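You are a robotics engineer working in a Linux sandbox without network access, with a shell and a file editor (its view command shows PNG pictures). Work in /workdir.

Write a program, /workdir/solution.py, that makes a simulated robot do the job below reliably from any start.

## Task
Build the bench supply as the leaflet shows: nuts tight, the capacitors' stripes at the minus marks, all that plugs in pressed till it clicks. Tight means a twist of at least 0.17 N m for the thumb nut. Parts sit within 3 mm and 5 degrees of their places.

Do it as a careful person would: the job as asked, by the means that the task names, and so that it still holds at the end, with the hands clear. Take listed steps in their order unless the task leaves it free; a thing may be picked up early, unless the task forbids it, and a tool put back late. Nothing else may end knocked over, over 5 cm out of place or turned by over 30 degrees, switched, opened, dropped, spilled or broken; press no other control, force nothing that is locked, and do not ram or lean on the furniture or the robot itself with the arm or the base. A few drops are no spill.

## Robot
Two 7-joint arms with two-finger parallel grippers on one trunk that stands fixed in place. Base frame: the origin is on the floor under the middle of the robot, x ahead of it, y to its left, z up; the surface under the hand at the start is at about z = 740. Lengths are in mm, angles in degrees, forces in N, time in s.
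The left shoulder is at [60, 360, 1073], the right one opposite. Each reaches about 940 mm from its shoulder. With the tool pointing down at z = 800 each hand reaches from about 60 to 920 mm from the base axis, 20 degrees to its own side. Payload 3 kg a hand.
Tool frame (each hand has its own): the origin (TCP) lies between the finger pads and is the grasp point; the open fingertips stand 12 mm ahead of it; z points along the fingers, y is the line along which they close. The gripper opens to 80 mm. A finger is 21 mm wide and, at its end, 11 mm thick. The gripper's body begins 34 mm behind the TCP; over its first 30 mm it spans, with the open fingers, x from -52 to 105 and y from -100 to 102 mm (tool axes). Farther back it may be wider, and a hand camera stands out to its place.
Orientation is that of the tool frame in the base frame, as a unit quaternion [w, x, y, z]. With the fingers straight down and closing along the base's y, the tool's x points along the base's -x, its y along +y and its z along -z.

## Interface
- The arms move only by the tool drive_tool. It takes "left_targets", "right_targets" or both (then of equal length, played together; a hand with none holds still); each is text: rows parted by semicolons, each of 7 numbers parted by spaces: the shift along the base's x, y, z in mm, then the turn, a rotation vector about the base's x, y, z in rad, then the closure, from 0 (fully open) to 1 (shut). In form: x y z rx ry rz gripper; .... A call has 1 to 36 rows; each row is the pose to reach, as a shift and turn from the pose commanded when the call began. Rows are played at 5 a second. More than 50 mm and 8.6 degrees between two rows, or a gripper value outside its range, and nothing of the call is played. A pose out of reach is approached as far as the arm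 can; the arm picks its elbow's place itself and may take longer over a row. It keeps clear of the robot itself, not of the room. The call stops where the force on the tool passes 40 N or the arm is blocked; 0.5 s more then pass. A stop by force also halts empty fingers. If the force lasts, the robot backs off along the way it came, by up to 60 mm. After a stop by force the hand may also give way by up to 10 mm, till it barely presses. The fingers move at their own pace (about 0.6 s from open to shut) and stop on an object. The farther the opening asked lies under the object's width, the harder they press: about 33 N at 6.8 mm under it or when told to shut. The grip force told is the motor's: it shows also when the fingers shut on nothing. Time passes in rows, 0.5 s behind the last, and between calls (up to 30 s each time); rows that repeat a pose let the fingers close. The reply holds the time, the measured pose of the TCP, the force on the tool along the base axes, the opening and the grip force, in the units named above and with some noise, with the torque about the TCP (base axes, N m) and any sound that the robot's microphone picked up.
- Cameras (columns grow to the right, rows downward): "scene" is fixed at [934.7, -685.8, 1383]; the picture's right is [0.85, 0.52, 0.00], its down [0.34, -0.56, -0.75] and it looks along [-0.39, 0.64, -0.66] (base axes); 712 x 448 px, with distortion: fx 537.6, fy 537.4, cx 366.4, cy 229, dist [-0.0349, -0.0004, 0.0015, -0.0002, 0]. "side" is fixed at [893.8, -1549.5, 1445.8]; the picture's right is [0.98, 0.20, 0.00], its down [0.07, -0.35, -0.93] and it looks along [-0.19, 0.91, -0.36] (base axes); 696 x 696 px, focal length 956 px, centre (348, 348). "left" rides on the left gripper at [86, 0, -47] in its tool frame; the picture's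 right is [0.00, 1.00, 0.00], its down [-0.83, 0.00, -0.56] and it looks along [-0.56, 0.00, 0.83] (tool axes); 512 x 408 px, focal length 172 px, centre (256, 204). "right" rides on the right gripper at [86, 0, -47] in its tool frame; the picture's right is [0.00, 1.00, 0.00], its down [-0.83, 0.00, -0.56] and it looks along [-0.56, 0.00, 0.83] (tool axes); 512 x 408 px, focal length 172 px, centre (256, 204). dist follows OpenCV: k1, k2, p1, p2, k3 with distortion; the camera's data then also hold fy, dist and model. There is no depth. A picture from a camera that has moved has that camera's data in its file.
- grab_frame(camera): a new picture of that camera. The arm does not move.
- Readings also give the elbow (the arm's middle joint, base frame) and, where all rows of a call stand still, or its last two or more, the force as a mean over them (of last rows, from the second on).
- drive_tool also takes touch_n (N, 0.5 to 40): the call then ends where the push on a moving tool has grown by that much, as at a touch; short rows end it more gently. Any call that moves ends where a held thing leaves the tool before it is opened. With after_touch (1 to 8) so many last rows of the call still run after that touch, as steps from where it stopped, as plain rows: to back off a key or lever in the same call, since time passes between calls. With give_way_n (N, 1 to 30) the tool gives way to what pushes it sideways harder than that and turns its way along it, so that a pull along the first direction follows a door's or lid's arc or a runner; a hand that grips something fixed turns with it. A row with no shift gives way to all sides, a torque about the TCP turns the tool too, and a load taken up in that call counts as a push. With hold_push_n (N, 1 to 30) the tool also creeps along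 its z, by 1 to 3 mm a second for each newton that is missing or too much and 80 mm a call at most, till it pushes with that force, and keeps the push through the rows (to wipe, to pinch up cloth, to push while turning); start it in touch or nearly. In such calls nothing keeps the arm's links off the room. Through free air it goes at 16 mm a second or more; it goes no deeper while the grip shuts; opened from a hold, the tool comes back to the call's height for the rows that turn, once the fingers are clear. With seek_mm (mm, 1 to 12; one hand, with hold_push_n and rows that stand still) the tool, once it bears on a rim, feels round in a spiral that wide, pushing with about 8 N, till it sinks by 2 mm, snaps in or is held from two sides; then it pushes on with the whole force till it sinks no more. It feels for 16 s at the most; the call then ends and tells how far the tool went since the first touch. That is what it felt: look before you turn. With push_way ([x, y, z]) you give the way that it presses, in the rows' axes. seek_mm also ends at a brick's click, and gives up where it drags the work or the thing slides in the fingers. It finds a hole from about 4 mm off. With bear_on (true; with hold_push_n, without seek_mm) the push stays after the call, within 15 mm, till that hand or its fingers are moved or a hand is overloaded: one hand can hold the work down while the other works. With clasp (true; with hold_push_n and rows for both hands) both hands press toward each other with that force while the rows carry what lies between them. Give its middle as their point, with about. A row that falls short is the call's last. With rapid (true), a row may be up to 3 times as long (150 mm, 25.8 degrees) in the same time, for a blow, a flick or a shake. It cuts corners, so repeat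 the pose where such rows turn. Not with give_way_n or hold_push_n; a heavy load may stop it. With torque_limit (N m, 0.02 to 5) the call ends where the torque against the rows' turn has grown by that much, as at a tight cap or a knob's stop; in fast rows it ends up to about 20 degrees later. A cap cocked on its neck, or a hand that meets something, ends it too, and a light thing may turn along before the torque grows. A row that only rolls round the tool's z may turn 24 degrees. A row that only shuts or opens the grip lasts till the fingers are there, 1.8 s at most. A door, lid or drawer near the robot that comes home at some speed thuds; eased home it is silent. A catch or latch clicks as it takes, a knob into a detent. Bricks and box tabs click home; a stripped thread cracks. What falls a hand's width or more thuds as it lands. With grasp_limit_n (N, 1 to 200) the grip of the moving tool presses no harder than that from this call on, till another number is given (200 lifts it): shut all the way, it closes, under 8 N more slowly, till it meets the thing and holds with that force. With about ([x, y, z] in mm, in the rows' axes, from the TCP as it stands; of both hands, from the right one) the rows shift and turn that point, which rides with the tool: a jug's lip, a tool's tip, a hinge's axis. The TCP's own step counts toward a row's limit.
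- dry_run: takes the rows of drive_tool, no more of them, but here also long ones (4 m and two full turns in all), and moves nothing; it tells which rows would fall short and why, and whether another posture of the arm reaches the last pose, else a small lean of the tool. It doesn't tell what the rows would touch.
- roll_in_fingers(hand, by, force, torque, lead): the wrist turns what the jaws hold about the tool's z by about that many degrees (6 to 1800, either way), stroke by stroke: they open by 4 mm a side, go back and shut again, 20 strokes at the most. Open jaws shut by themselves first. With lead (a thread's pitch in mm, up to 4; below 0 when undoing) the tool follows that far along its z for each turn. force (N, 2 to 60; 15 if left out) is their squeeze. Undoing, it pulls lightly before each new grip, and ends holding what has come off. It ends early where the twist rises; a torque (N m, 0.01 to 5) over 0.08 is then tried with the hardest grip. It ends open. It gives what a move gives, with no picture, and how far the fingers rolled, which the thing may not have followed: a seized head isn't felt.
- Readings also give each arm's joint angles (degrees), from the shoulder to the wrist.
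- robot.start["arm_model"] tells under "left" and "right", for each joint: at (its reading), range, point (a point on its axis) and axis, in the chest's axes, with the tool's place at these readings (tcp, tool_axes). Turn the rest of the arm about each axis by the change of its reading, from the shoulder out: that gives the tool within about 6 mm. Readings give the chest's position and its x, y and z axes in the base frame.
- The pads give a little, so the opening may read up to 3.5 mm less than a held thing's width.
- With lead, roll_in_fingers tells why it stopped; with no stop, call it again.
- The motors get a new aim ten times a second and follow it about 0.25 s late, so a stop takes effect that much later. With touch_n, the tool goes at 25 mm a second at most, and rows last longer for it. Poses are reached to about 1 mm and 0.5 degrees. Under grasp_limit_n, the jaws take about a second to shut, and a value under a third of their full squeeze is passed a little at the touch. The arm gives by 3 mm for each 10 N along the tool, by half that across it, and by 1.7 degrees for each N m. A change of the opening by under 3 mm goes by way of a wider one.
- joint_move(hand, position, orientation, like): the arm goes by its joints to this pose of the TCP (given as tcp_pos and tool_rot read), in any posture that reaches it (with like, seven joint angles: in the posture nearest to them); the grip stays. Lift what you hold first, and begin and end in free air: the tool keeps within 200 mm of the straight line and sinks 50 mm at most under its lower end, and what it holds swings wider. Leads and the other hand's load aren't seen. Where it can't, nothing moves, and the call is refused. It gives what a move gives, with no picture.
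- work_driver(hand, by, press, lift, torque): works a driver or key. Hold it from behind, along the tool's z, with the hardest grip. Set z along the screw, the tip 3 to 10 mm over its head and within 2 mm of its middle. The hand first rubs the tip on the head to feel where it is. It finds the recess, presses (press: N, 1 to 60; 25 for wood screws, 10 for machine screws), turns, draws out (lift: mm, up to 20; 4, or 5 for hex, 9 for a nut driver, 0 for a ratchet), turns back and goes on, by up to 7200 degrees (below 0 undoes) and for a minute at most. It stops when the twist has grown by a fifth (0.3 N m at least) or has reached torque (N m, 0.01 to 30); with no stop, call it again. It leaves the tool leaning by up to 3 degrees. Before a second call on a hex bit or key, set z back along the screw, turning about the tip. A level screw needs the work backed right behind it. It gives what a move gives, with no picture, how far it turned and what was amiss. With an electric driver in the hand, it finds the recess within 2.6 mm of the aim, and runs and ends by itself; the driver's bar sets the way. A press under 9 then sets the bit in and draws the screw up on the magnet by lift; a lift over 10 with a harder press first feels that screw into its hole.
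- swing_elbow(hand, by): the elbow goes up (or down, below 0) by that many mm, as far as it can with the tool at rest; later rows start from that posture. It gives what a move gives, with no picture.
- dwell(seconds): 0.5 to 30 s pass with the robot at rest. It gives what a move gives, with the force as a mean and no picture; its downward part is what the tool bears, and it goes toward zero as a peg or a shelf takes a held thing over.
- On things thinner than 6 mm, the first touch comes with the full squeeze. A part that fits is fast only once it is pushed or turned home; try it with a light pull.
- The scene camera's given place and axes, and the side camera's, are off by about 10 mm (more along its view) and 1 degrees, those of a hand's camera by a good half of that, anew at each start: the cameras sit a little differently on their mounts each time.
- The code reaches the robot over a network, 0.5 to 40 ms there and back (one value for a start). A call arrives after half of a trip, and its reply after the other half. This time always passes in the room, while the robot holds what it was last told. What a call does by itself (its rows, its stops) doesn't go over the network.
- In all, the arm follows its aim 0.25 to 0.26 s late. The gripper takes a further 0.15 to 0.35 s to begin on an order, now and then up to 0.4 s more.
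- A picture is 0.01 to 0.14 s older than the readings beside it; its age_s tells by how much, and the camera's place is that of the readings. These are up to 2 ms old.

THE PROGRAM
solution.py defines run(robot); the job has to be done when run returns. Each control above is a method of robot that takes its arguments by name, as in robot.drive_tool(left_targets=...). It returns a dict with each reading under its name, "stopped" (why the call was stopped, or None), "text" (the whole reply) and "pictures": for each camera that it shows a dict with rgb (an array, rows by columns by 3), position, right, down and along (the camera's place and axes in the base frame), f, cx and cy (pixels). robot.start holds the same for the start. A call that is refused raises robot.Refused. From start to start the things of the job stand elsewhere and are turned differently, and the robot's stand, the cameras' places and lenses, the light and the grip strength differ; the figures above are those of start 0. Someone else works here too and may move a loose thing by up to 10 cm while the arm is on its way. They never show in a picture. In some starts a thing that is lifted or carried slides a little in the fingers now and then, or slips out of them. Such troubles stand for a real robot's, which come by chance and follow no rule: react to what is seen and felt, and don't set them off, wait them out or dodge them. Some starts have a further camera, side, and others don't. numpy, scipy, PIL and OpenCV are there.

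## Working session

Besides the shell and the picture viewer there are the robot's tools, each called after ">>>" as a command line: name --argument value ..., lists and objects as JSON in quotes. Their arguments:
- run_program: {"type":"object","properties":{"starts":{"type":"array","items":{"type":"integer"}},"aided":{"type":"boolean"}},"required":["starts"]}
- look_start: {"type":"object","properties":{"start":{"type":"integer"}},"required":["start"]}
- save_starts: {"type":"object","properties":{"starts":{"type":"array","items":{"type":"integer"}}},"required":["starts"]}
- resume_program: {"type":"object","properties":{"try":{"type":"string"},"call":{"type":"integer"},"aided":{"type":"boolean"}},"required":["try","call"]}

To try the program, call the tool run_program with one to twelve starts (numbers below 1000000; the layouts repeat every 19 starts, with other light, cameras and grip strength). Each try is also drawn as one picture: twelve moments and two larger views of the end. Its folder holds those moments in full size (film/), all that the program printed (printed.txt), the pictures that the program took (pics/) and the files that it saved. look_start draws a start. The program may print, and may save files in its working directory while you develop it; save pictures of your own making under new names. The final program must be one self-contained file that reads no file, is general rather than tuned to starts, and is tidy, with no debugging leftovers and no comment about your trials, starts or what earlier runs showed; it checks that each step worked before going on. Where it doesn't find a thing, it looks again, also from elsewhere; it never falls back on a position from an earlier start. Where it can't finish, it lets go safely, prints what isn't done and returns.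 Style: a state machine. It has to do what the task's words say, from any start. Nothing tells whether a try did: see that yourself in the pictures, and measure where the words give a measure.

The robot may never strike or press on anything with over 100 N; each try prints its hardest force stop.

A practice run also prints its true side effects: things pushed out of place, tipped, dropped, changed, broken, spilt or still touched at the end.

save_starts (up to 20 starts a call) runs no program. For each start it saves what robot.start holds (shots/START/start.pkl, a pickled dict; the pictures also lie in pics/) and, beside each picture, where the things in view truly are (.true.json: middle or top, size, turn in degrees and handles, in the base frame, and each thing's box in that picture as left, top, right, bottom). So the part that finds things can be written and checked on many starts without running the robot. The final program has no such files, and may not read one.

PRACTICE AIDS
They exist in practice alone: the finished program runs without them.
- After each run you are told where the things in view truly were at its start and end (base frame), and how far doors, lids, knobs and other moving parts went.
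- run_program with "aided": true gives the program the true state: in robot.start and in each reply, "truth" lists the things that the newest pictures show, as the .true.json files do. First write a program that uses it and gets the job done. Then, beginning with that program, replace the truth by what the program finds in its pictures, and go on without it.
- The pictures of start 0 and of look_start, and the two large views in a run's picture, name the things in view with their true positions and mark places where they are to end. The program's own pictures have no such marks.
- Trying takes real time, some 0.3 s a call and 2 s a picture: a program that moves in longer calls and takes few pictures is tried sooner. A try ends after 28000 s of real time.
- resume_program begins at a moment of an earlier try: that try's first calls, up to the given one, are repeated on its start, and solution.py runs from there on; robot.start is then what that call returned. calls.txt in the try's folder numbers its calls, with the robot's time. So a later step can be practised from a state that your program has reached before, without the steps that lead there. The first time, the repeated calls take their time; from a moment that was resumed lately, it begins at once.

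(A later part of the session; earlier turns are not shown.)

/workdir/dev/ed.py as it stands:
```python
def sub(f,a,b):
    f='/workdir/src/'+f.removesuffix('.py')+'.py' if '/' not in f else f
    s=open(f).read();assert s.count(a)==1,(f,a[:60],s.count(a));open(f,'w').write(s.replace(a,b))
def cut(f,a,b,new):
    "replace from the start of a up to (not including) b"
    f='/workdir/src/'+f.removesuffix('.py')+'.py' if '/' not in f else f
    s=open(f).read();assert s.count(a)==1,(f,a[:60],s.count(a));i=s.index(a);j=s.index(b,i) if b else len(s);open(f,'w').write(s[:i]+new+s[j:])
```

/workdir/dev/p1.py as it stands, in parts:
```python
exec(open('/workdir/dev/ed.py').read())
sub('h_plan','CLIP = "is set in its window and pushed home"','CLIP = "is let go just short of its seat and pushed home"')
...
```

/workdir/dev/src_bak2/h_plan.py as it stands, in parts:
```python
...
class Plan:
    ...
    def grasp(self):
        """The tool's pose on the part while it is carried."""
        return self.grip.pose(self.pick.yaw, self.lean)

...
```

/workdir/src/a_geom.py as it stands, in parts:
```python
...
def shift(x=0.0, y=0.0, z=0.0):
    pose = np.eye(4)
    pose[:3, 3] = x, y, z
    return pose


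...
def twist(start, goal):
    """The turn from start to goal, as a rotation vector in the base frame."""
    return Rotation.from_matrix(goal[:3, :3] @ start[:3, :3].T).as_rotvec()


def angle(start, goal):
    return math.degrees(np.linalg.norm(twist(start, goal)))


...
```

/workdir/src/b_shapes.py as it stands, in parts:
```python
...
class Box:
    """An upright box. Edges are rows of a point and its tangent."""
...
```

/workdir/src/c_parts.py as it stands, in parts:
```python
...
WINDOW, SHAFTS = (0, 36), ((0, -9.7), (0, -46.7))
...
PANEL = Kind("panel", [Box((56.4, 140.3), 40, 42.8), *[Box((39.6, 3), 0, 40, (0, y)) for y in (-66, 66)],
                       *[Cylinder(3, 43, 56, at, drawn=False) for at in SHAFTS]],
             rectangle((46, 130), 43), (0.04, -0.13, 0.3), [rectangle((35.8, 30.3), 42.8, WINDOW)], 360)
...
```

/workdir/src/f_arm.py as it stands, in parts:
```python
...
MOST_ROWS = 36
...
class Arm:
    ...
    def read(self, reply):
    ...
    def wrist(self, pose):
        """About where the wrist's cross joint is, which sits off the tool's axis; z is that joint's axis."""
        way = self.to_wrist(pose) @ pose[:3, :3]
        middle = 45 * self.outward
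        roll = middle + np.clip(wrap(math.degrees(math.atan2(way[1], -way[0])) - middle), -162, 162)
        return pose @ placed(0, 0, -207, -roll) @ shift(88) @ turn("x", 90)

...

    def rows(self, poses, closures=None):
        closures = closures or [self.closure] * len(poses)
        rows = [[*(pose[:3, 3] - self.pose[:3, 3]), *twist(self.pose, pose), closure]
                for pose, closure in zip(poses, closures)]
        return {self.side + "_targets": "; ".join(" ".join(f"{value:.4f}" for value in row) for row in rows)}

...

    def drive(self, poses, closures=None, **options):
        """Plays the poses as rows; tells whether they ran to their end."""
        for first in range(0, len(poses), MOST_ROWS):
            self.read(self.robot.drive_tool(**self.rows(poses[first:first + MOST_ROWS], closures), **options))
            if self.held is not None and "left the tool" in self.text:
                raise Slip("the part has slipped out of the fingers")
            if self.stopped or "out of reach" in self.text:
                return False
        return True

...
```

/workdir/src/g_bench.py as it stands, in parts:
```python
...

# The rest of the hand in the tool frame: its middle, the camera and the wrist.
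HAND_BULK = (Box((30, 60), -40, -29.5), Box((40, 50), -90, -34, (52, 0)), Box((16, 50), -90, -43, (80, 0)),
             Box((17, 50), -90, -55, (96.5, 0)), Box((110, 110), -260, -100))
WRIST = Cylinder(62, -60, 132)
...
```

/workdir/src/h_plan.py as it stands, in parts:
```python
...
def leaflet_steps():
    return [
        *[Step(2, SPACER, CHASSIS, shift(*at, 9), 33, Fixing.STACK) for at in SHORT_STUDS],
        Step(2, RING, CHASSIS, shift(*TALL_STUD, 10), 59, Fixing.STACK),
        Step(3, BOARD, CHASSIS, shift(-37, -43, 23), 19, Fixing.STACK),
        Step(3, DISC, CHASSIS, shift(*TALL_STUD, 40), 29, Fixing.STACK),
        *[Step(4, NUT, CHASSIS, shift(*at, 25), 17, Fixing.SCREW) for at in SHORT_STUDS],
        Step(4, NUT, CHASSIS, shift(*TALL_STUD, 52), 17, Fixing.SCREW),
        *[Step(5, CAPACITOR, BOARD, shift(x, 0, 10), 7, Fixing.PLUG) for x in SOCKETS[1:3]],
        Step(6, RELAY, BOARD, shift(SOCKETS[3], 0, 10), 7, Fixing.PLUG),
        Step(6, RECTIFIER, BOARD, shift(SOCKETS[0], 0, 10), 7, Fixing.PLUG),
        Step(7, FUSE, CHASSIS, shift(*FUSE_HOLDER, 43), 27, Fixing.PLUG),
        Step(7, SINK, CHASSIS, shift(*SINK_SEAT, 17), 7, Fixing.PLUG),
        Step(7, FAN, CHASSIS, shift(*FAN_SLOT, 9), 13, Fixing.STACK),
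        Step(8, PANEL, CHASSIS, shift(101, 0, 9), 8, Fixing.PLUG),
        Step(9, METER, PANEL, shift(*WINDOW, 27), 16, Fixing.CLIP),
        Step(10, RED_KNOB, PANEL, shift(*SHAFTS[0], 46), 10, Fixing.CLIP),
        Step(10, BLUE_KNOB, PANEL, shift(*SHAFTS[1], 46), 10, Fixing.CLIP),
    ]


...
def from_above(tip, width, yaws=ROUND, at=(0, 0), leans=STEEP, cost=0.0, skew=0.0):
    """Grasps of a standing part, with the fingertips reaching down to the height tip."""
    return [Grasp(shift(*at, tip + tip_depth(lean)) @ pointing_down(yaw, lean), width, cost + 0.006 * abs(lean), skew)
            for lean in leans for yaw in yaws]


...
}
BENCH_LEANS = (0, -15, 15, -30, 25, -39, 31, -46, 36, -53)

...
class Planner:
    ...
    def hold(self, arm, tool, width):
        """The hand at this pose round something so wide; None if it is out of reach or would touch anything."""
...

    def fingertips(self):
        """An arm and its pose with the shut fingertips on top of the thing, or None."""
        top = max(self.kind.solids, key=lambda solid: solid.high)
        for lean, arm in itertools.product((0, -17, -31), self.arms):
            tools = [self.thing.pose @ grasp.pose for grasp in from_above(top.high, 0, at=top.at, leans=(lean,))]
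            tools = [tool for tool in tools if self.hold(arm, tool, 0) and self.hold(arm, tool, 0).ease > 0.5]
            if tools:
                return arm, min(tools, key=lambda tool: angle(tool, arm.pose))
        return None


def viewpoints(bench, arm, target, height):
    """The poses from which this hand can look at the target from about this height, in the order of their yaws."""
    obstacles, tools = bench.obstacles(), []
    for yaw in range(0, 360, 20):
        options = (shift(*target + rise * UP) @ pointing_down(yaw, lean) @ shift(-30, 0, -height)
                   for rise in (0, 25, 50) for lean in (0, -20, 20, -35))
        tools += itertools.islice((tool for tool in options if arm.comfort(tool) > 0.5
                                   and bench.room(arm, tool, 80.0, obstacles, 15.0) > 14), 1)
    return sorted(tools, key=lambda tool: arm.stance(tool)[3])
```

```bash
cd /workdir && cat > dev/p2.py <<'E'
exec(open('/workdir/dev/ed.py').read())
sub('g_bench','''# The rest of the hand in the tool frame: its middle, the camera and the wrist.
HAND_BULK = (Box((30, 60), -40, -29.5), Box((40, 50), -90, -34, (52, 0)), Box((16, 50), -90, -43, (80, 0)),
             Box((17, 50), -90, -55, (96.5, 0)), Box((110, 110), -260, -100))''','''# The rest of the hand in the tool frame: its middle, its back, the camera and the wrist.
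HAND_BULK = (Box((30, 60), -40, -29.5), Box((10, 170), -90, -39, (-37, 0)), Box((8, 100), -90, -42, (-46, 0)),
             Box((40, 50), -90, -34, (52, 0)), Box((16, 50), -90, -43, (80, 0)), Box((17, 50), -90, -55, (96.5, 0)),
             Box((110, 110), -260, -100))''')
sub('h_plan','shift(*SHAFTS[0], 46), 10,','shift(*SHAFTS[0], 46), 11,')
sub('h_plan','shift(*SHAFTS[1], 46), 10,','shift(*SHAFTS[1], 46), 11,')
sub('f_arm','''        closures = closures or [self.closure] * len(poses)
        rows = [[*(pose[:3, 3] - self.pose[:3, 3]), *twist(self.pose, pose), closure]
                for pose, closure in zip(poses, closures)]
''','''        rows, turned = [], np.zeros(3)
        for pose in poses:
            short = twist(self.pose, pose)
            long = short * (1 - 2 * np.pi / (np.linalg.norm(short) + 1e-9))
            turned = min(short, long, key=lambda way: np.linalg.norm(way - turned))
            rows.append([*(pose[:3, 3] - self.pose[:3, 3]), *turned, self.closure])
''')
sub('f_arm','def rows(self, poses, closures=None):','def rows(self, poses):')
sub('f_arm','def drive(self, poses, closures=None, **options):','def drive(self, poses, **options):')
sub('f_arm','poses[first:first + MOST_ROWS], closures)','poses[first:first + MOST_ROWS])')
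cut('h_plan','    def fingertips(self):','\n\ndef viewpoints','''    def fingertips(self):
        """An arm and its pose with the shut fingertips on top of the thing, or None."""
        top = max(self.kind.solids, key=lambda solid: solid.high)
        spots = PUSH_SPOTS.get(self.kind, [(*top.at, top.high)])
        for (x, y, z), lean, arm in itertools.product(spots, (0, -17, -31), self.arms):
            tools = [self.thing.pose @ grasp.pose for grasp in from_above(z, 0, at=(x, y), leans=(lean,))]
            tools = [tool for tool in tools if self.hold(arm, tool, 0) and self.hold(arm, tool, 0).ease > 0.2]
            if tools:
                return arm, max(tools, key=lambda tool: self.hold(arm, tool, 0).ease - angle(tool, arm.pose) / 360)
        return None
''')
sub('h_plan','''BENCH_LEANS = (''','''PUSH_SPOTS = {PANEL: [(*SHAFTS[0], 56), (27, -28, 42.8), (-27, -28, 42.8)]}
BENCH_LEANS = (''')
E
python3 dev/p2.py; cat dev/d3.py; grep -n "closures" src/*.py
```

```text
# offline planner over all steps
exec(open('/workdir/dev/off.py').read())
log=lambda *a:None
exec(open('/workdir/dev/trace.py').read())
class R:
    start=pickle.load(open('shots/1/start.pkl','rb'));Refused=KeyError
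    def dry_run(**k): return dict(text='')
def _use(s,a):
    if a is not s.arm: s.arm.pose=s.arm.home;s.arms=s.arms[::-1]
Job.use=_use
def job(f):
    j=Job(R);load_state(j,pickle.load(open(f,'rb')))
    for a in j.arms: a.pose=a.home
    return j
def short(p): return '%s%s %s%.2f%s%s%s'%(p.step.fixing.name+'-' if p.step.detour else '',p.thing.kind.name[:4],p.arm.side[0],p.score,'/%.0f'%p.pick.stance[4] if abs(p.pick.stance[4])>.1 else '','>%.0f'%p.end.stance[4] if abs(p.end.stance[4]-p.pick.stance[4])>1 else '','w%d'%p.grasp.width if p.thing.kind in(FAN,PANEL) else '')
def do(j,check=False):
    p=j.plan;t=p.thing;b=j.bench;a=p.arm;o=''
    if check:
        a.opening=p.pick.opening;rows=b.route(a,drawn_back(p.approach,45));a.pose=raised(t.pose@p.grasp.pose,8+t.kind.pins);a.opening=p.grasp.width
        rows2=b.route(a,raised(b.seat(p.step)@p.grasp.pose,p.step.entry+20),t,inverse(p.grasp.pose))
        assert all(distance(x,y)<49 and angle(x,y)<8.6 for R_ in(rows,rows2) for x,y in zip(R_,R_[1:]))
        o='[%d %d: %s]'%(len(rows),len(rows2),' '.join('%d'%(carry(r@inverse(p.grasp.pose),t.kind.skin)[:,2].min()-TABLE) for r in rows2))
    t.pose=b.seat(p.step);a.pose=raised(t.pose@p.grasp.pose,40)
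    if p.step.fixing is Fixing.REST: t.pose=tipped(t.kind,t.pose,a.pose[:3,1])
    if p.step.fixing is Fixing.RACK: t.pose[2,3]-=t.kind.pins-p.step.entry
    if not p.step.detour: j.tick_off(t)
    return o
if __name__=='__main__':
  for f in sys.argv[1:]:
    j=job(f);b=j.bench;o=[];t0=time.time()
    while j.todo and len(o)<30:
        st=j.todo[0];t1=time.time()
        try: j.choose()
        except Trouble: o.append('%s NONE'%st.kind.name[:4]);break
        o.append(short(j.plan)+('(%ds)'%(time.time()-t1) if time.time()-t1>8 else '')+do(j,os.environ.get('ROUTE')))
    print(f[7:-4],'%.0fs'%(time.time()-t0),('\n' if os.environ.get('ROUTE') else '; ').join(o),flush=True)
```

```bash
cd /workdir && cat dev/e11.py; ls runs/023_start0 | wc -l; (OMP_NUM_THREADS=1 python3 dev/d3.py dev/st/{0,1,2,3,4,5,6}.pkl > /tmp/a.txt 2>&1 &  OMP_NUM_THREADS=1 python3 dev/d3.py dev/st/{7,8,9,10,11,12,14}.pkl > /tmp/b.txt 2>&1; wait); cat /tmp/a.txt /tmp/b.txt | sed 's/spac l0.9[0-9]; //g; s/thum l0.9[0-9]; //g; s/\(tran\|boar\|clam\|rela\|rect\|heat\|capa\) [lr]0.9[0-9]; //g'
```

```text
exec(open('/workdir/dev/e9.py').read().split("if __name__")[0])
import time
which=sys.argv[1];part,n=int(sys.argv[2]),int(sys.argv[3]);out={}
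for i,r in enumerate([r for r in drops(os.environ.get('RUNS','023')) if r[which] and (len(sys.argv)<5 or r['kind'] in sys.argv[4:] or r['id'] in sys.argv[4:])]):
    if i%n!=part: continue
    K=KINDS[r['kind']];V=views(r,which);T=[Thing(KINDS[a],p) for a,p in r['things']];t=r.get('true')
    T+=[Thing(Kind('x',[Cylinder(8,-8,8)],None,None),shift(*o['true']['centre'])) for o in drops(os.environ.get('RUNS','023')) if o['dir']==r['dir'] and int(o['id'].split('.')[1])<int(r['id'].split('.')[1]) and o.get('true') and o['kind']==r['kind']]
    target=np.array(t['centre']) if t and which=='close' else r['lost'];t0=time.time()
    pose,q=find_anyhow(K,V,target+(12,-9,0),90 if which=='close' else 150,T);c=carry(pose,K.middle)
    print(r['id'],K.name,'%.2f'%q,'tilt %.0f'%tilt_of(pose),'low %.1f'%(carry(pose,K.skin)[:,2].min()-TABLE),(t['tilt'],(c-t['centre']).round().astype(int).tolist()) if t else c.round(),'%.0fs'%(time.time()-t0),flush=True)
    pickle.dump((pose,q),open('/tmp/f_%s_%s.pkl'%(which,r['id']),'wb'))
114
Traceback (most recent call last):
  File "/workdir/dev/d3.py", line 33, in <module>
    try: j.choose()
         ~~~~~~~~^^
  File "<string>", line 17, in g
AttributeError: type object 'R' has no attribute 't'
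Traceback (most recent call last):
  File "/workdir/dev/d3.py", line 33, in <module>
    try: j.choose()
         ~~~~~~~~^^
  File "<string>", line 17, in g
AttributeError: type object 'R' has no attribute 't'
```

```bash
cd /workdir && sed -i "s/Refused=KeyError/Refused=KeyError;t=0/" dev/d3.py; (OMP_NUM_THREADS=1 python3 dev/d3.py dev/st/{0,1,2,3,4,5,6}.pkl > /tmp/a.txt 2>&1 &  OMP_NUM_THREADS=1 python3 dev/d3.py dev/st/{7,8,9,10,11,12,14}.pkl > /tmp/b.txt 2>&1; wait); cat /tmp/a.txt /tmp/b.txt | sed 's/spac l0.9[0-9]; //g; s/thum l0.9[0-9]; //g; s/\(tran\|boar\|clam\|rela\|rect\|heat\|capa\) [lr]0.9[0-9]; //g'
```

```text
0 18s tran l0.03; capa r0.73/-17; fuse r0.91/10; fan r0.58/-17w41; pane r0.91w43; mete r0.86/17; red  r0.65/-17; blue r0.39/-38
1 19s tran l0.03; capa r0.72/-17; fuse r0.91/10; REST-fan r-0.01/-38w12; fan r0.95w41; pane r0.85/-10w43; mete r0.63/-24; red  r0.85/-17; blue r0.17/-38
2 18s tran l0.03; capa r0.74/-17; fuse r0.91/10; REST-fan r0.18/17w12; fan r0.96w41; pane r0.97w56; mete r0.65/17; red  r0.92/10; blue r0.30/-38
3 13s tran l0.03; capa r0.71/17; fuse r0.91/10; fan r0.86/-10w41; pane r0.97w56; mete r0.80/17; red  r0.79/-24; blue r0.07/-38
4 9s tran l0.03; capa r0.72/-17; fuse r0.91/10; fan r0.92/10w41; pane r0.84/10w43; mete r0.69/17; red  r0.89/-10; blue r0.83/-24
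5 9s tran l0.03; capa r0.73/-17; fuse r0.91/10; REST-fan r0.35/-38w41; fan r0.97w41; pane r0.84/10w43; mete r0.61/24; red  r0.74/-31; blue r0.92/-10
6 11s tran l0.03; capa r0.71/-17; fuse r0.91/10; fan r0.57/-17w41; pane r0.97w56; mete r0.93/10; red  r0.77/-24; blue r0.74/-17
7 12s tran l0.03; capa r0.72/-17; fuse r0.91/10; REST-fan r-0.19/-45w12; fan r0.95w41; pane r0.84/10w43; mete r0.88; red  r0.74/-31; blue r0.71/-24
8 8s tran l0.03; capa r0.71/17; fuse r0.91/10; REST-fan r-0.62/-45w12; fan r0.95w41; pane r0.97w56; mete r0.77/10; red  r0.80/-24; blue r0.83/-24
9 10s tran l0.03; capa r0.72/-17; fuse r0.91/10; REST-fan r0.53/24w41; fan r0.98w41; pane r0.93w56; mete r0.92/10; red  r0.85/-17; blue r0.92/-10
10 12s tran l0.03; capa r0.72/-17; fuse r0.91/10; fan r0.59/-17w41; pane r0.91w43; mete r0.61/24; red  r0.82/10; blue r0.79/-24
11 10s tran l0.03; capa r0.72/-17; fuse r0.91/10; REST-fan r0.02/-45w12; fan r0.95w41; pane r0.91/-10w56; mete r0.92/10; red  r0.95; blue r0.49/-24
12 16s tran l0.03; capa r0.72/-17; fuse r0.91/10; REST-fan r0.07/-45w12; fan r0.94w41; pane r0.90w43; mete r0.91/10; red  r0.85/-17; blue r-0.32/-45
14 12s tran l0.03; capa r0.72/-17; fuse r0.91/10; fan r0.58/-17w41; pane r0.97w56; mete r0.92/10; red  r0.82/-17; blue r0.61/-24
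```

```bash
cd /workdir && (OMP_NUM_THREADS=1 python3 dev/e11.py close 0 2 > /tmp/a.txt 2>&1 &  OMP_NUM_THREADS=1 python3 dev/e11.py close 1 2 > /tmp/b.txt 2>&1; wait); sort -k2,2 -k1,1 /tmp/a.txt /tmp/b.txt > /tmp/base_close.txt; cat /tmp/base_close.txt
```

```text
9.11 blue knob 0.79 tilt 92 low -0.4 [ 721. -143.  750.] 9s
0.10 board 0.91 tilt 177 low 4.8 (177, [0, 0, 0]) 11s
1.13 board 0.68 tilt 0 low 11.8 (0, [0, 0, 0]) 11s
6.12 board 0.27 tilt 177 low 21.7 (166, [6, -91, 12]) 10s
9.13 board 0.81 tilt 2 low 11.7 (2, [0, 1, 0]) 10s
0.2 capacitor 0.74 tilt 2 low 3.1 (0, [1, 0, -1]) 11s
0.3 capacitor 0.76 tilt 180 low 11.0 (90, [67, -67, 21]) 11s
1.5 capacitor 0.63 tilt 91 low 8.8 (90, [0, 0, 0]) 8s
6.2 capacitor 0.61 tilt 91 low 9.2 (90, [-1, 0, 0]) 9s
6.3 capacitor 0.75 tilt 90 low 8.5 (90, [0, 0, -1]) 11s
9.3 capacitor 0.61 tilt 91 low 8.5 (90, [0, 1, 0]) 11s
9.4 capacitor 0.74 tilt 92 low 10.2 (90, [-1, 0, 0]) 8s
0.0 clamp disc 0.84 tilt 142 low -0.2 (143, [1, 0, 0]) 11s
1.0 clamp disc 0.80 tilt 0 low 0.2 (0, [0, 0, 0]) 8s
6.0 clamp disc 0.82 tilt 1 low -0.6 (0, [0, 0, 0]) 8s
9.0 clamp disc 0.83 tilt 15 low -0.6 (15, [0, 1, -1]) 7s
0.8 fan 0.75 tilt 90 low 31.0 (0, [0, 0, 0]) 8s
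1.10 fan 0.86 tilt 0 low -0.3 (0, [1, 0, 0]) 11s
6.8 fan 0.86 tilt 179 low -0.7 (0, [0, 0, 0]) 10s
9.9 fan 0.81 tilt 8 low 27.9 (8, [0, 0, 0]) 10s
0.6 fuse carrier 0.66 tilt 90 low -0.5 (90, [0, 1, -1]) 9s
1.8 fuse carrier 0.63 tilt 177 low 0.3 (180, [1, -1, 1]) 9s
6.6 fuse carrier 0.84 tilt 2 low 4.4 (0, [0, 1, -1]) 10s
9.7 fuse carrier 0.75 tilt 3 low 4.3 (0, [0, 0, -1]) 8s
0.7 heat sink 0.38 tilt 77 low 22.1 (90, [21, 37, 4]) 12s
1.9 heat sink 0.46 tilt 50 low 9.6 (43, [7, 7, 1]) 11s
6.7 heat sink 0.31 tilt 91 low 38.2 (157, [-79, 88, 25]) 11s
9.8 heat sink 0.76 tilt 90 low 11.2 (90, [-6, 3, 0]) 11s
1.11 meter 0.68 tilt 76 low 8.7 [ 680. -150.  767.] 10s
6.9 meter 0.74 tilt 0 low -0.2 [ 816. -164.  754.] 12s
0.11 panel 0.50 tilt 5 low -1.7 [701. -23. 772.] 11s
1.14 panel 0.65 tilt 0 low -0.3 [716.   8. 768.] 10s
6.13 panel 0.72 tilt 0 low 0.2 [724.  23. 768.] 11s
9.14 panel 0.69 tilt 0 low -0.2 [708. -11. 768.] 10s
1.7 rectifier 0.68 tilt 88 low 8.4 (90, [0, 0, -1]) 8s
6.5 rectifier 0.67 tilt 86 low 8.5 (90, [0, 0, 0]) 8s
9.6 rectifier 0.81 tilt 32 low 9.6 (34, [0, 0, -1]) 8s
1.12 red knob 0.81 tilt 2 low 8.9 [ 720. -111.  757.] 8s
6.10 red knob 0.70 tilt 2 low 9.6 [ 701. -130.  758.] 9s
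9.10 red knob 0.83 tilt 1 low -0.3 [799. -67. 748.] 9s
0.4 relay 0.65 tilt 88 low 8.4 (90, [1, 0, 0]) 11s
1.6 relay 0.71 tilt 88 low 9.0 (90, [1, 0, 0]) 8s
6.4 relay 0.71 tilt 179 low 8.8 (180, [0, 1, 1]) 11s
9.5 relay 0.75 tilt 178 low 9.0 (180, [-1, 0, 1]) 9s
0.1 thumb nut 0.78 tilt 5 low -0.3 (0, [0, 0, 0]) 11s
1.1 thumb nut 0.82 tilt 4 low -0.5 (0, [0, 0, 0]) 8s
1.2 thumb nut 0.65 tilt 178 low 0.3 (180, [-1, 0, 1]) 9s
1.3 thumb nut 0.77 tilt 3 low 57.3 (0, [0, 0, 0]) 7s
6.1 thumb nut 0.65 tilt 90 low -1.3 (90, [0, -1, 0]) 11s
9.1 thumb nut 0.80 tilt 1 low -0.8 (0, [0, 1, -1]) 11s
9.2 thumb nut 0.75 tilt 3 low -1.4 (0, [1, 0, -1]) 8s
0.9 transformer 0.77 tilt 1 low 1.0 (0, [1, 0, 1]) 9s
6.11 transformer 0.77 tilt 1 low 0.3 (0, [0, 0, 1]) 7s
9.12 transformer 0.84 tilt 157 low 2.3 (26, [0, 0, 2]) 11s
```

```bash
cd /workdir && ls && wc -l src/*
```

```text
dev
pics
runs
shots
solution.py
src
start0
  123 src/a_geom.py
  107 src/b_shapes.py
  141 src/c_parts.py
  198 src/d_view.py
  252 src/e_find.py
  169 src/f_arm.py
  201 src/g_bench.py
  343 src/h_plan.py
  442 src/i_job.py
 1976 total
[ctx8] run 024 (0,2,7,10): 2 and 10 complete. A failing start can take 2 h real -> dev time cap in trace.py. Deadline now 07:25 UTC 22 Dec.
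```

```bash
cd /workdir && cat src/a_geom.py src/b_shapes.py src/c_parts.py
```

```text
"""Builds the bench supply: a state machine that finds, picks, sets and checks each part."""
import heapq
import itertools
import math
import re
from dataclasses import dataclass, field, replace
from enum import Enum
from functools import cache, cached_property

import cv2
import numpy as np
from scipy.ndimage import maximum_filter1d
from scipy.optimize import least_squares
from scipy.spatial import KDTree
from scipy.spatial.transform import Rotation

TABLE = 740.0
UP = np.array([0.0, 0.0, 1.0])


# ---------------------------------------------------------------- poses (4 x 4, mm, degrees)

def shift(x=0.0, y=0.0, z=0.0):
    pose = np.eye(4)
    pose[:3, 3] = x, y, z
    return pose


def spin(vector):
    pose = np.eye(4)
    pose[:3, :3] = Rotation.from_rotvec(vector).as_matrix()
    return pose


def turn(axis, degrees):
    i, j = {"x": (1, 2), "y": (2, 0), "z": (0, 1)}[axis]
    pose, cos, sin = np.eye(4), math.cos(math.radians(degrees)), math.sin(math.radians(degrees))
    pose[i, i], pose[i, j], pose[j, i], pose[j, j] = cos, -sin, sin, cos
    return pose


def placed(x, y, z, yaw=0.0):
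    return shift(x, y, z) @ turn("z", yaw)


def moved(values):
    """A shift along and a turn about the three axes."""
    return shift(*values[:3]) @ spin(np.radians(values[3:]))


def raised(pose, height):
    return shift(z=height) @ pose


def inverse(pose):
    back = np.eye(4)
    back[:3, :3] = pose[:3, :3].T
    back[:3, 3] = -pose[:3, 3] @ pose[:3, :3]
    return back


def carry(pose, points):
    return np.asarray(points, float) @ pose[:3, :3].T + pose[:3, 3]


def twist(start, goal):
    """The turn from start to goal, as a rotation vector in the base frame."""
    return Rotation.from_matrix(goal[:3, :3] @ start[:3, :3].T).as_rotvec()


def angle(start, goal):
    return math.degrees(np.linalg.norm(twist(start, goal)))


def distance(start, goal):
    return float(np.linalg.norm(goal[:3, 3] - start[:3, 3]))


def off_line(point, start, end):
    """How far the point is from the line that runs from start to end."""
    way = end - start
    return float(np.linalg.norm(start + way * np.clip((point - start) @ way / (way @ way + 1e-9), 0, 1) - point))


def between(start, goal, share):
    pose = spin(twist(start, goal) * share) @ start
    pose[:3, 3] = start[:3, 3] + (goal[:3, 3] - start[:3, 3]) * share
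    return pose


def yaw_of(pose):
    return math.degrees(math.atan2(pose[1, 0] - pose[0, 1], pose[0, 0] + pose[1, 1]))


def tilt_of(pose):
    return math.degrees(math.acos(np.clip(pose[2, 2], -1, 1)))


def upright(pose):
    return tilt_of(pose) < 6


def wrap(degrees, period=360.0):
    return (degrees + period / 2) % period - period / 2


def pointing_down(yaw, lean=0.0, bank=0.0):
    """Fingers down, leaning ahead by lean and aside by bank; the camera is behind them, facing yaw."""
    return turn("z", yaw) @ turn("x", bank) @ turn("y", 180 - lean)


def heading_of(tool):
    """The yaw, lean and bank that pointing_down would take for this pose of a tool."""
    return np.degrees([math.atan2(-tool[0, 1], tool[1, 1]), math.atan2(-tool[2, 0], -tool[2, 2]),
                       math.asin(np.clip(tool[2, 1], -1, 1))])


def drawn_back(tool, way):
    """The tool's pose after it has gone up this far in the plane between its fingers."""
    up = UP - tool[2, 1] * tool[:3, 1]
    return shift(*way * up / np.linalg.norm(up)) @ tool


# ---------------------------------------------------------------- shapes

def segment(start, end, spacing=3.0):
    start, end = np.array(start, float), np.array(end, float)
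    length = np.linalg.norm(end - start)
    count = int(np.clip(length / spacing, 3, 16))
    along = (np.arange(count)[:, None] + 1) / (count + 1)
    return np.hstack([start + (end - start) * along, np.tile((end - start) / length, (count, 1))])


def circle(radius, z, at=(0, 0)):
    a = np.linspace(0, 2 * np.pi, int(np.clip(radius * 3, 4, 40)), endpoint=False)
    cos, sin = np.cos(a), np.sin(a)
    return np.c_[at[0] + radius * cos, at[1] + radius * sin, 0 * a + z, -sin, cos, 0 * a]


def corners(size, at):
    return [(at[0] + i * size[0] / 2, at[1] + j * size[1] / 2)
            for i, j in ((-1, -1), (1, -1), (1, 1), (-1, 1))]


def rectangle(size, z, at=(0, 0)):
    c = corners(size, at)
    return np.vstack([segment((*c[i - 1], z), (*c[i], z)) for i in range(4)])


class Box:
    """An upright box. Edges are rows of a point and its tangent."""

    def __init__(self, size, low, high, at=(0, 0), drawn=True):
        self.size, self.low, self.high, self.at, self.drawn = size, low, high, at, drawn
        self.middle = np.array([*at, (low + high) / 2])
        self.half = np.array([*size, high - low]) / 2
        self.lines = np.vstack([rectangle(size, low, at), rectangle(size, high, at)]
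                               + [segment((*c, low), (*c, high)) for c in corners(size, at)
                                  if high - low > 5])

    def edges(self, eye):
        return self.lines

    def hides(self, points, rays, margin):
        near = (self.middle - self.half - margin - points) / rays
        far = (self.middle + self.half + margin - points) / rays
        return np.maximum(np.minimum(near, far).max(1), 0) < np.minimum(np.maximum(near, far).min(1), 1)

    def gap(self, points):
        out = np.abs(points - self.middle) - self.half
        return np.linalg.norm(np.maximum(out, 0), axis=1) + np.minimum(out.max(1), 0)

    def skin(self, spacing):
        axes = [np.linspace(-h, h, math.ceil(2 * h / spacing) + 1) for h in self.half]
        grid = np.stack(np.meshgrid(*axes), -1).reshape(-1, 3)
        return self.middle + grid[(np.abs(grid) > self.half - 1e-6).any(1)]

    def sections(self, first_yaw):
        """The yaws at which fingers can shut on it, with the length of the face they meet and its width."""
        return [(yaw, *(self.size[::-1] if yaw % 180 else self.size)) for yaw in range(0, 360, 90)]


class Cylinder:
    """An upright cylinder."""

    def __init__(self, radius, low, high, at=(0, 0), drawn=True):
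        self.radius, self.low, self.high, self.at, self.drawn = radius, low, high, at, drawn
        self.lines = np.vstack([circle(radius, low, at), circle(radius, high, at)])

    def edges(self, eye):
        way = eye[:2] - self.at
        if self.high - self.low < 5 or np.hypot(*way) <= self.radius:
            return self.lines
        bearing, spread = math.atan2(way[1], way[0]), math.acos(self.radius / np.hypot(*way))
        sides = [self.at + self.radius * np.array([math.cos(a), math.sin(a)])
                 for a in (bearing - spread, bearing + spread)]
        return np.vstack([self.lines] + [segment((*s, self.low), (*s, self.high), 2) for s in sides])

    def hides(self, points, rays, margin):
        flat = points[:, :2] - self.at
        a, b = (rays[:, :2] ** 2).sum(1), (flat * rays[:, :2]).sum(1)
        square = b * b - a * ((flat ** 2).sum(1) - (self.radius + margin) ** 2)
        root = np.sqrt(np.maximum(square, 0))
        low = (self.low - margin - points[:, 2]) / rays[:, 2]
        high = (self.high + margin - points[:, 2]) / rays[:, 2]
        enter = np.maximum(np.maximum((-b - root) / a, np.minimum(low, high)), 0)
        return (square > 0) & (enter < np.minimum(np.minimum((root - b) / a, np.maximum(low, high)), 1))

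    def gap(self, points):
        out = np.c_[np.linalg.norm(points[:, :2] - self.at, axis=1) - self.radius,
                    np.maximum(self.low - points[:, 2], points[:, 2] - self.high)]
        return np.linalg.norm(np.maximum(out, 0), axis=1) + np.minimum(out.max(1), 0)

    def skin(self, spacing):
        heights = np.linspace(self.low, self.high, math.ceil((self.high - self.low) / spacing) + 1)
        return np.vstack([circle(self.radius, z, self.at)[:, :3] for z in heights])

    def sections(self, first_yaw):
        return [(first_yaw + yaw, 0, 2 * self.radius) for yaw in range(0, 360, 20)]


def hidden(solids, points, eye, margin):
    rays = eye - points
    rays[np.abs(rays) < 1e-6] = 1e-6
    out = np.zeros(len(points), bool)
    for solid in solids:
        out |= solid.hides(points, rays, margin)
    return out


# ---------------------------------------------------------------- the parts

SIGHTS = Rotation.random(500, random_state=0).apply(UP)


def spread_over(rows, count):
    return rows[np.linspace(0, len(rows) - 1, count).astype(int)]


@dataclass(eq=False)
class Kind:
    """A part's shape about the middle of the face it sits on; x runs along the chassis.

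    The first solid is its body. face holds points of its top that have its colour: log red/green,
    log blue/green and log brightness, all against the bench; coats are the colours of its sides,
    where they differ. It looks the same again when turned by period (0: round).
    """
    name: str
    solids: list
    face: np.ndarray
    colour: tuple
    marks: list = field(default_factory=list)
    period: float = 0.0
    coats: tuple = ()

    def edges(self, eye):
        """The edges that show from this eye."""
        edges = np.vstack([s.edges(eye) for s in self.solids if s.drawn] + self.marks)
        return edges[~hidden(self.solids, edges[:, :3], eye, -0.25)]

    @cached_property
    def middle(self):
        return (self.skin.min(0) + self.skin.max(0)) / 2

    @cached_property
    def span(self):
        return float(np.linalg.norm(self.skin - self.middle, axis=1).max())

    @cached_property
    def core(self):
        """Some points well inside the body."""
        skin = self.solids[0].skin(4.0)
        return spread_over(skin + 0.3 * (skin.mean(0) - skin), 24)

    @cached_property
    def looks(self):
        """For each of the SIGHTS, an equal number of the edges that show from there."""
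        return np.array([spread_over(self.edges(self.middle + 150 * sight), 56) for sight in SIGHTS])

    @cached_property
    def skin(self):
        return np.vstack([solid.skin(4.0) for solid in self.solids])

    @cached_property
    def outline(self):
        """The level edges that show from straight above."""
        edges = np.vstack([s.lines[s.lines[:, 2] == s.high] for s in self.solids if s.drawn] + self.marks)
        return edges[~hidden(self.solids, edges[:, :3], 1e4 * UP, -0.25)]

    @cached_property
    def pins(self):
        """How far its pins stand out; without any it can stand on the bench."""
        return max(0.0, -self.skin[:, 2].min())

    @cached_property
    def radius(self):
        return float(np.linalg.norm(self.skin[:, :2], axis=1).max())


@dataclass(eq=False)
class Thing:
    """A part in the room. Once it is built in, base is the thing that it sits on."""
    kind: Kind
    pose: np.ndarray
    base: "Thing" = None

    def skin(self):
        return carry(self.pose, self.kind.skin)

    def gap(self, points):
        local = carry(inverse(self.pose), points)
        return np.min([solid.gap(local) for solid in self.kind.solids], axis=0)


def pins(spread):
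    return [Cylinder(1.5, -7, 0, (0, y)) for y in (-spread, spread)]


TALL_STUD, SHORT_STUDS = (-95, 44), ((-117, -43), (43, -43))
FUSE_HOLDER, SINK_SEAT, FAN_SLOT = (-42, 45), (-3, 45), (43, 45)
PANEL_SLOTS = ((101, -66), (101, 66))
SOCKETS = (-45, -15, 14, 44)
WINDOW, SHAFTS = (0, 36), ((0, -9.7), (0, -46.7))
WHITE, BLACK, WOOD = (0.03, -0.03, 0.1), (0.02, 0.08, -1.1), (0.28, -0.42, 0.0)

CHASSIS = Kind("chassis", [
    Box((270, 154.4), 6.5, 9), *[Box((270, 2.8), 6.5, 18, (0, y)) for y in (-78.6, 78.6)],
    Cylinder(3, 9, 69, TALL_STUD), *[Cylinder(2.5, 9, 42, at) for at in SHORT_STUDS],
    Cylinder(8.8, 9, 43, FUSE_HOLDER), Box((24.1, 48.1), 9, 17, SINK_SEAT),
    Box((22.2, 52), 9, 22, FAN_SLOT), *[Box((52, 12), 9, 17, at) for at in PANEL_SLOTS]],
    rectangle((150, 40), 9, (-10, -20)), (-0.26, 0.2, -0.3), [circle(30, 9.4, TALL_STUD)], 360)
BOARD = Kind("board", [Box((186, 56), 0, 2), Box((116.2, 22.2), 2, 10), Box((20, 9), 2, 11, (-78, -22))],
             rectangle((130, 50), 2), (-0.64, -0.34, -0.75),
             [circle(3.4, 2, (x, 0)) for x in (-80, 80)]
             + [circle(2.5, 10, (x, y)) for x in SOCKETS for y in (-5, 5)], 360)
PANEL = Kind("panel", [Box((56.4, 140.3), 40, 42.8), *[Box((39.6, 3), 0, 40, (0, y)) for y in (-66, 66)],
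                       *[Cylinder(3, 43, 56, at, drawn=False) for at in SHAFTS]],
             rectangle((46, 130), 43), (0.04, -0.13, 0.3), [rectangle((35.8, 30.3), 42.8, WINDOW)], 360)
STAND = Kind("board's stand", [Box((186, 56), 0, 12)], rectangle((130, 8), 12), WOOD, [], 180)
LOW_RACK = Kind("low rack", [Box((150, 40), 0, 11)], rectangle((130, 34), 11), WOOD,
                [circle(2.7, 11.5, at) for at in corners((138, 28), (0, 0))], 180)
HIGH_RACK = Kind("high rack", [Box((150, 56), 0, 32)], rectangle((80, 46), 32), WOOD,
                 [circle(2.7, 32.5, at) for at in corners((138, 44), (0, 0))], 180)
TEST_RIG = Kind("test rig", [Box((99, 92), 12, 46), Box((136, 113), 0, 12, drawn=False)],
                rectangle((88, 80), 46), (0.0, 0.12, -0.8), [], 180)
SPACER = Kind("spacer", [Cylinder(7, 0, 14)], circle(5.2, 14), WHITE, [circle(3.4, 13.7), circle(3.4, 0.3)])
RING = Kind("transformer", [Cylinder(29.2, 7, 24), Cylinder(24, 0, 30, drawn=False)],
            circle(20, 30), (0.6, -0.47, -0.55))
DISC = Kind("clamp disc", [Cylinder(21.8, 0, 2), Cylinder(8.7, 2, 12)], circle(16, 2), WHITE, [circle(4, 11.7), circle(4, 0)])
NUT = Kind("thumb nut", [Cylinder(12, 7, 15.6), Cylinder(8, 0, 7)],
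           circle(7.5, 15.6), (0.22, -0.75, -0.5), [circle(3.5, 15.6), circle(3.5, 0)])
CAPACITOR = Kind("capacitor", [Cylinder(10.9, 0.5, 34.5), *pins(5)], circle(5, 34.5), (0.02, 0.03, -0.15),
                 [circle(8.8, 34.7)], coats=((0.55, -0.08, -0.6),))
RECTIFIER = Kind("rectifier", [Box((19.6, 21.4), 0.3, 13.7), *pins(5)], circle(7, 13.7), BLACK, [circle(2.6, 13.7)], 180)
RELAY = Kind("relay", [Box((19.6, 25.6), 0.3, 21.7), *pins(5)], circle(6, 21.7), (-0.68, 0.45, -0.45), [], 180)
FUSE = Kind("fuse carrier", [Cylinder(8.2, 0, 12.8), Cylinder(4, -27, 0)],
            circle(4, 12.8), (0.19, -1.08, -0.2))
SINK = Kind("heat sink", [Box((29.8, 49.8), 0, 44.7, drawn=False), *pins(15),
                          *[Box((29.8, 1.5), 0, 44.7, (0, y)) for y in (-24.15, 24.15)]],
            rectangle((1, 40), 44.7), (0.02, 0.04, -0.2),
            [segment((3 * x, 6.04 * fin + y, 44.7), (14.9 * x, 6.04 * fin + y, 44.7))
             for x in (-1, 1) for y in (-0.75, 0.75) for fin in range(-3, 4)]
            + [segment((x, 6.04 * fin + 1, 44.7), (x, 6.04 * fin + 5, 44.7))
               for x in (-2.5, 2.5) for fin in range(-4, 4)], 180)
FAN = Kind("fan", [Box((12, 41), 0, 41)], rectangle((4, 30), 41), BLACK, [], 180)
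METER = Kind("meter", [Box((42.7, 37), 16, 28.3), Box((33.5, 28), 0, 16)], circle(11, 28.3), WHITE,
             [rectangle((37.3, 30.2), 28.4)], 180, (WHITE, BLACK))
RED_KNOB = Kind("red knob", [Cylinder(10.1, 0.5, 16.6)], circle(6, 16.6), (1.1, 0.0, -0.7), [circle(3.5, 0.5)])
BLUE_KNOB = Kind("blue knob", [Cylinder(10.1, 0.5, 16.6)], circle(6, 16.6), (-0.5, 0.6, -0.6), [circle(3.5, 0.5)])
```

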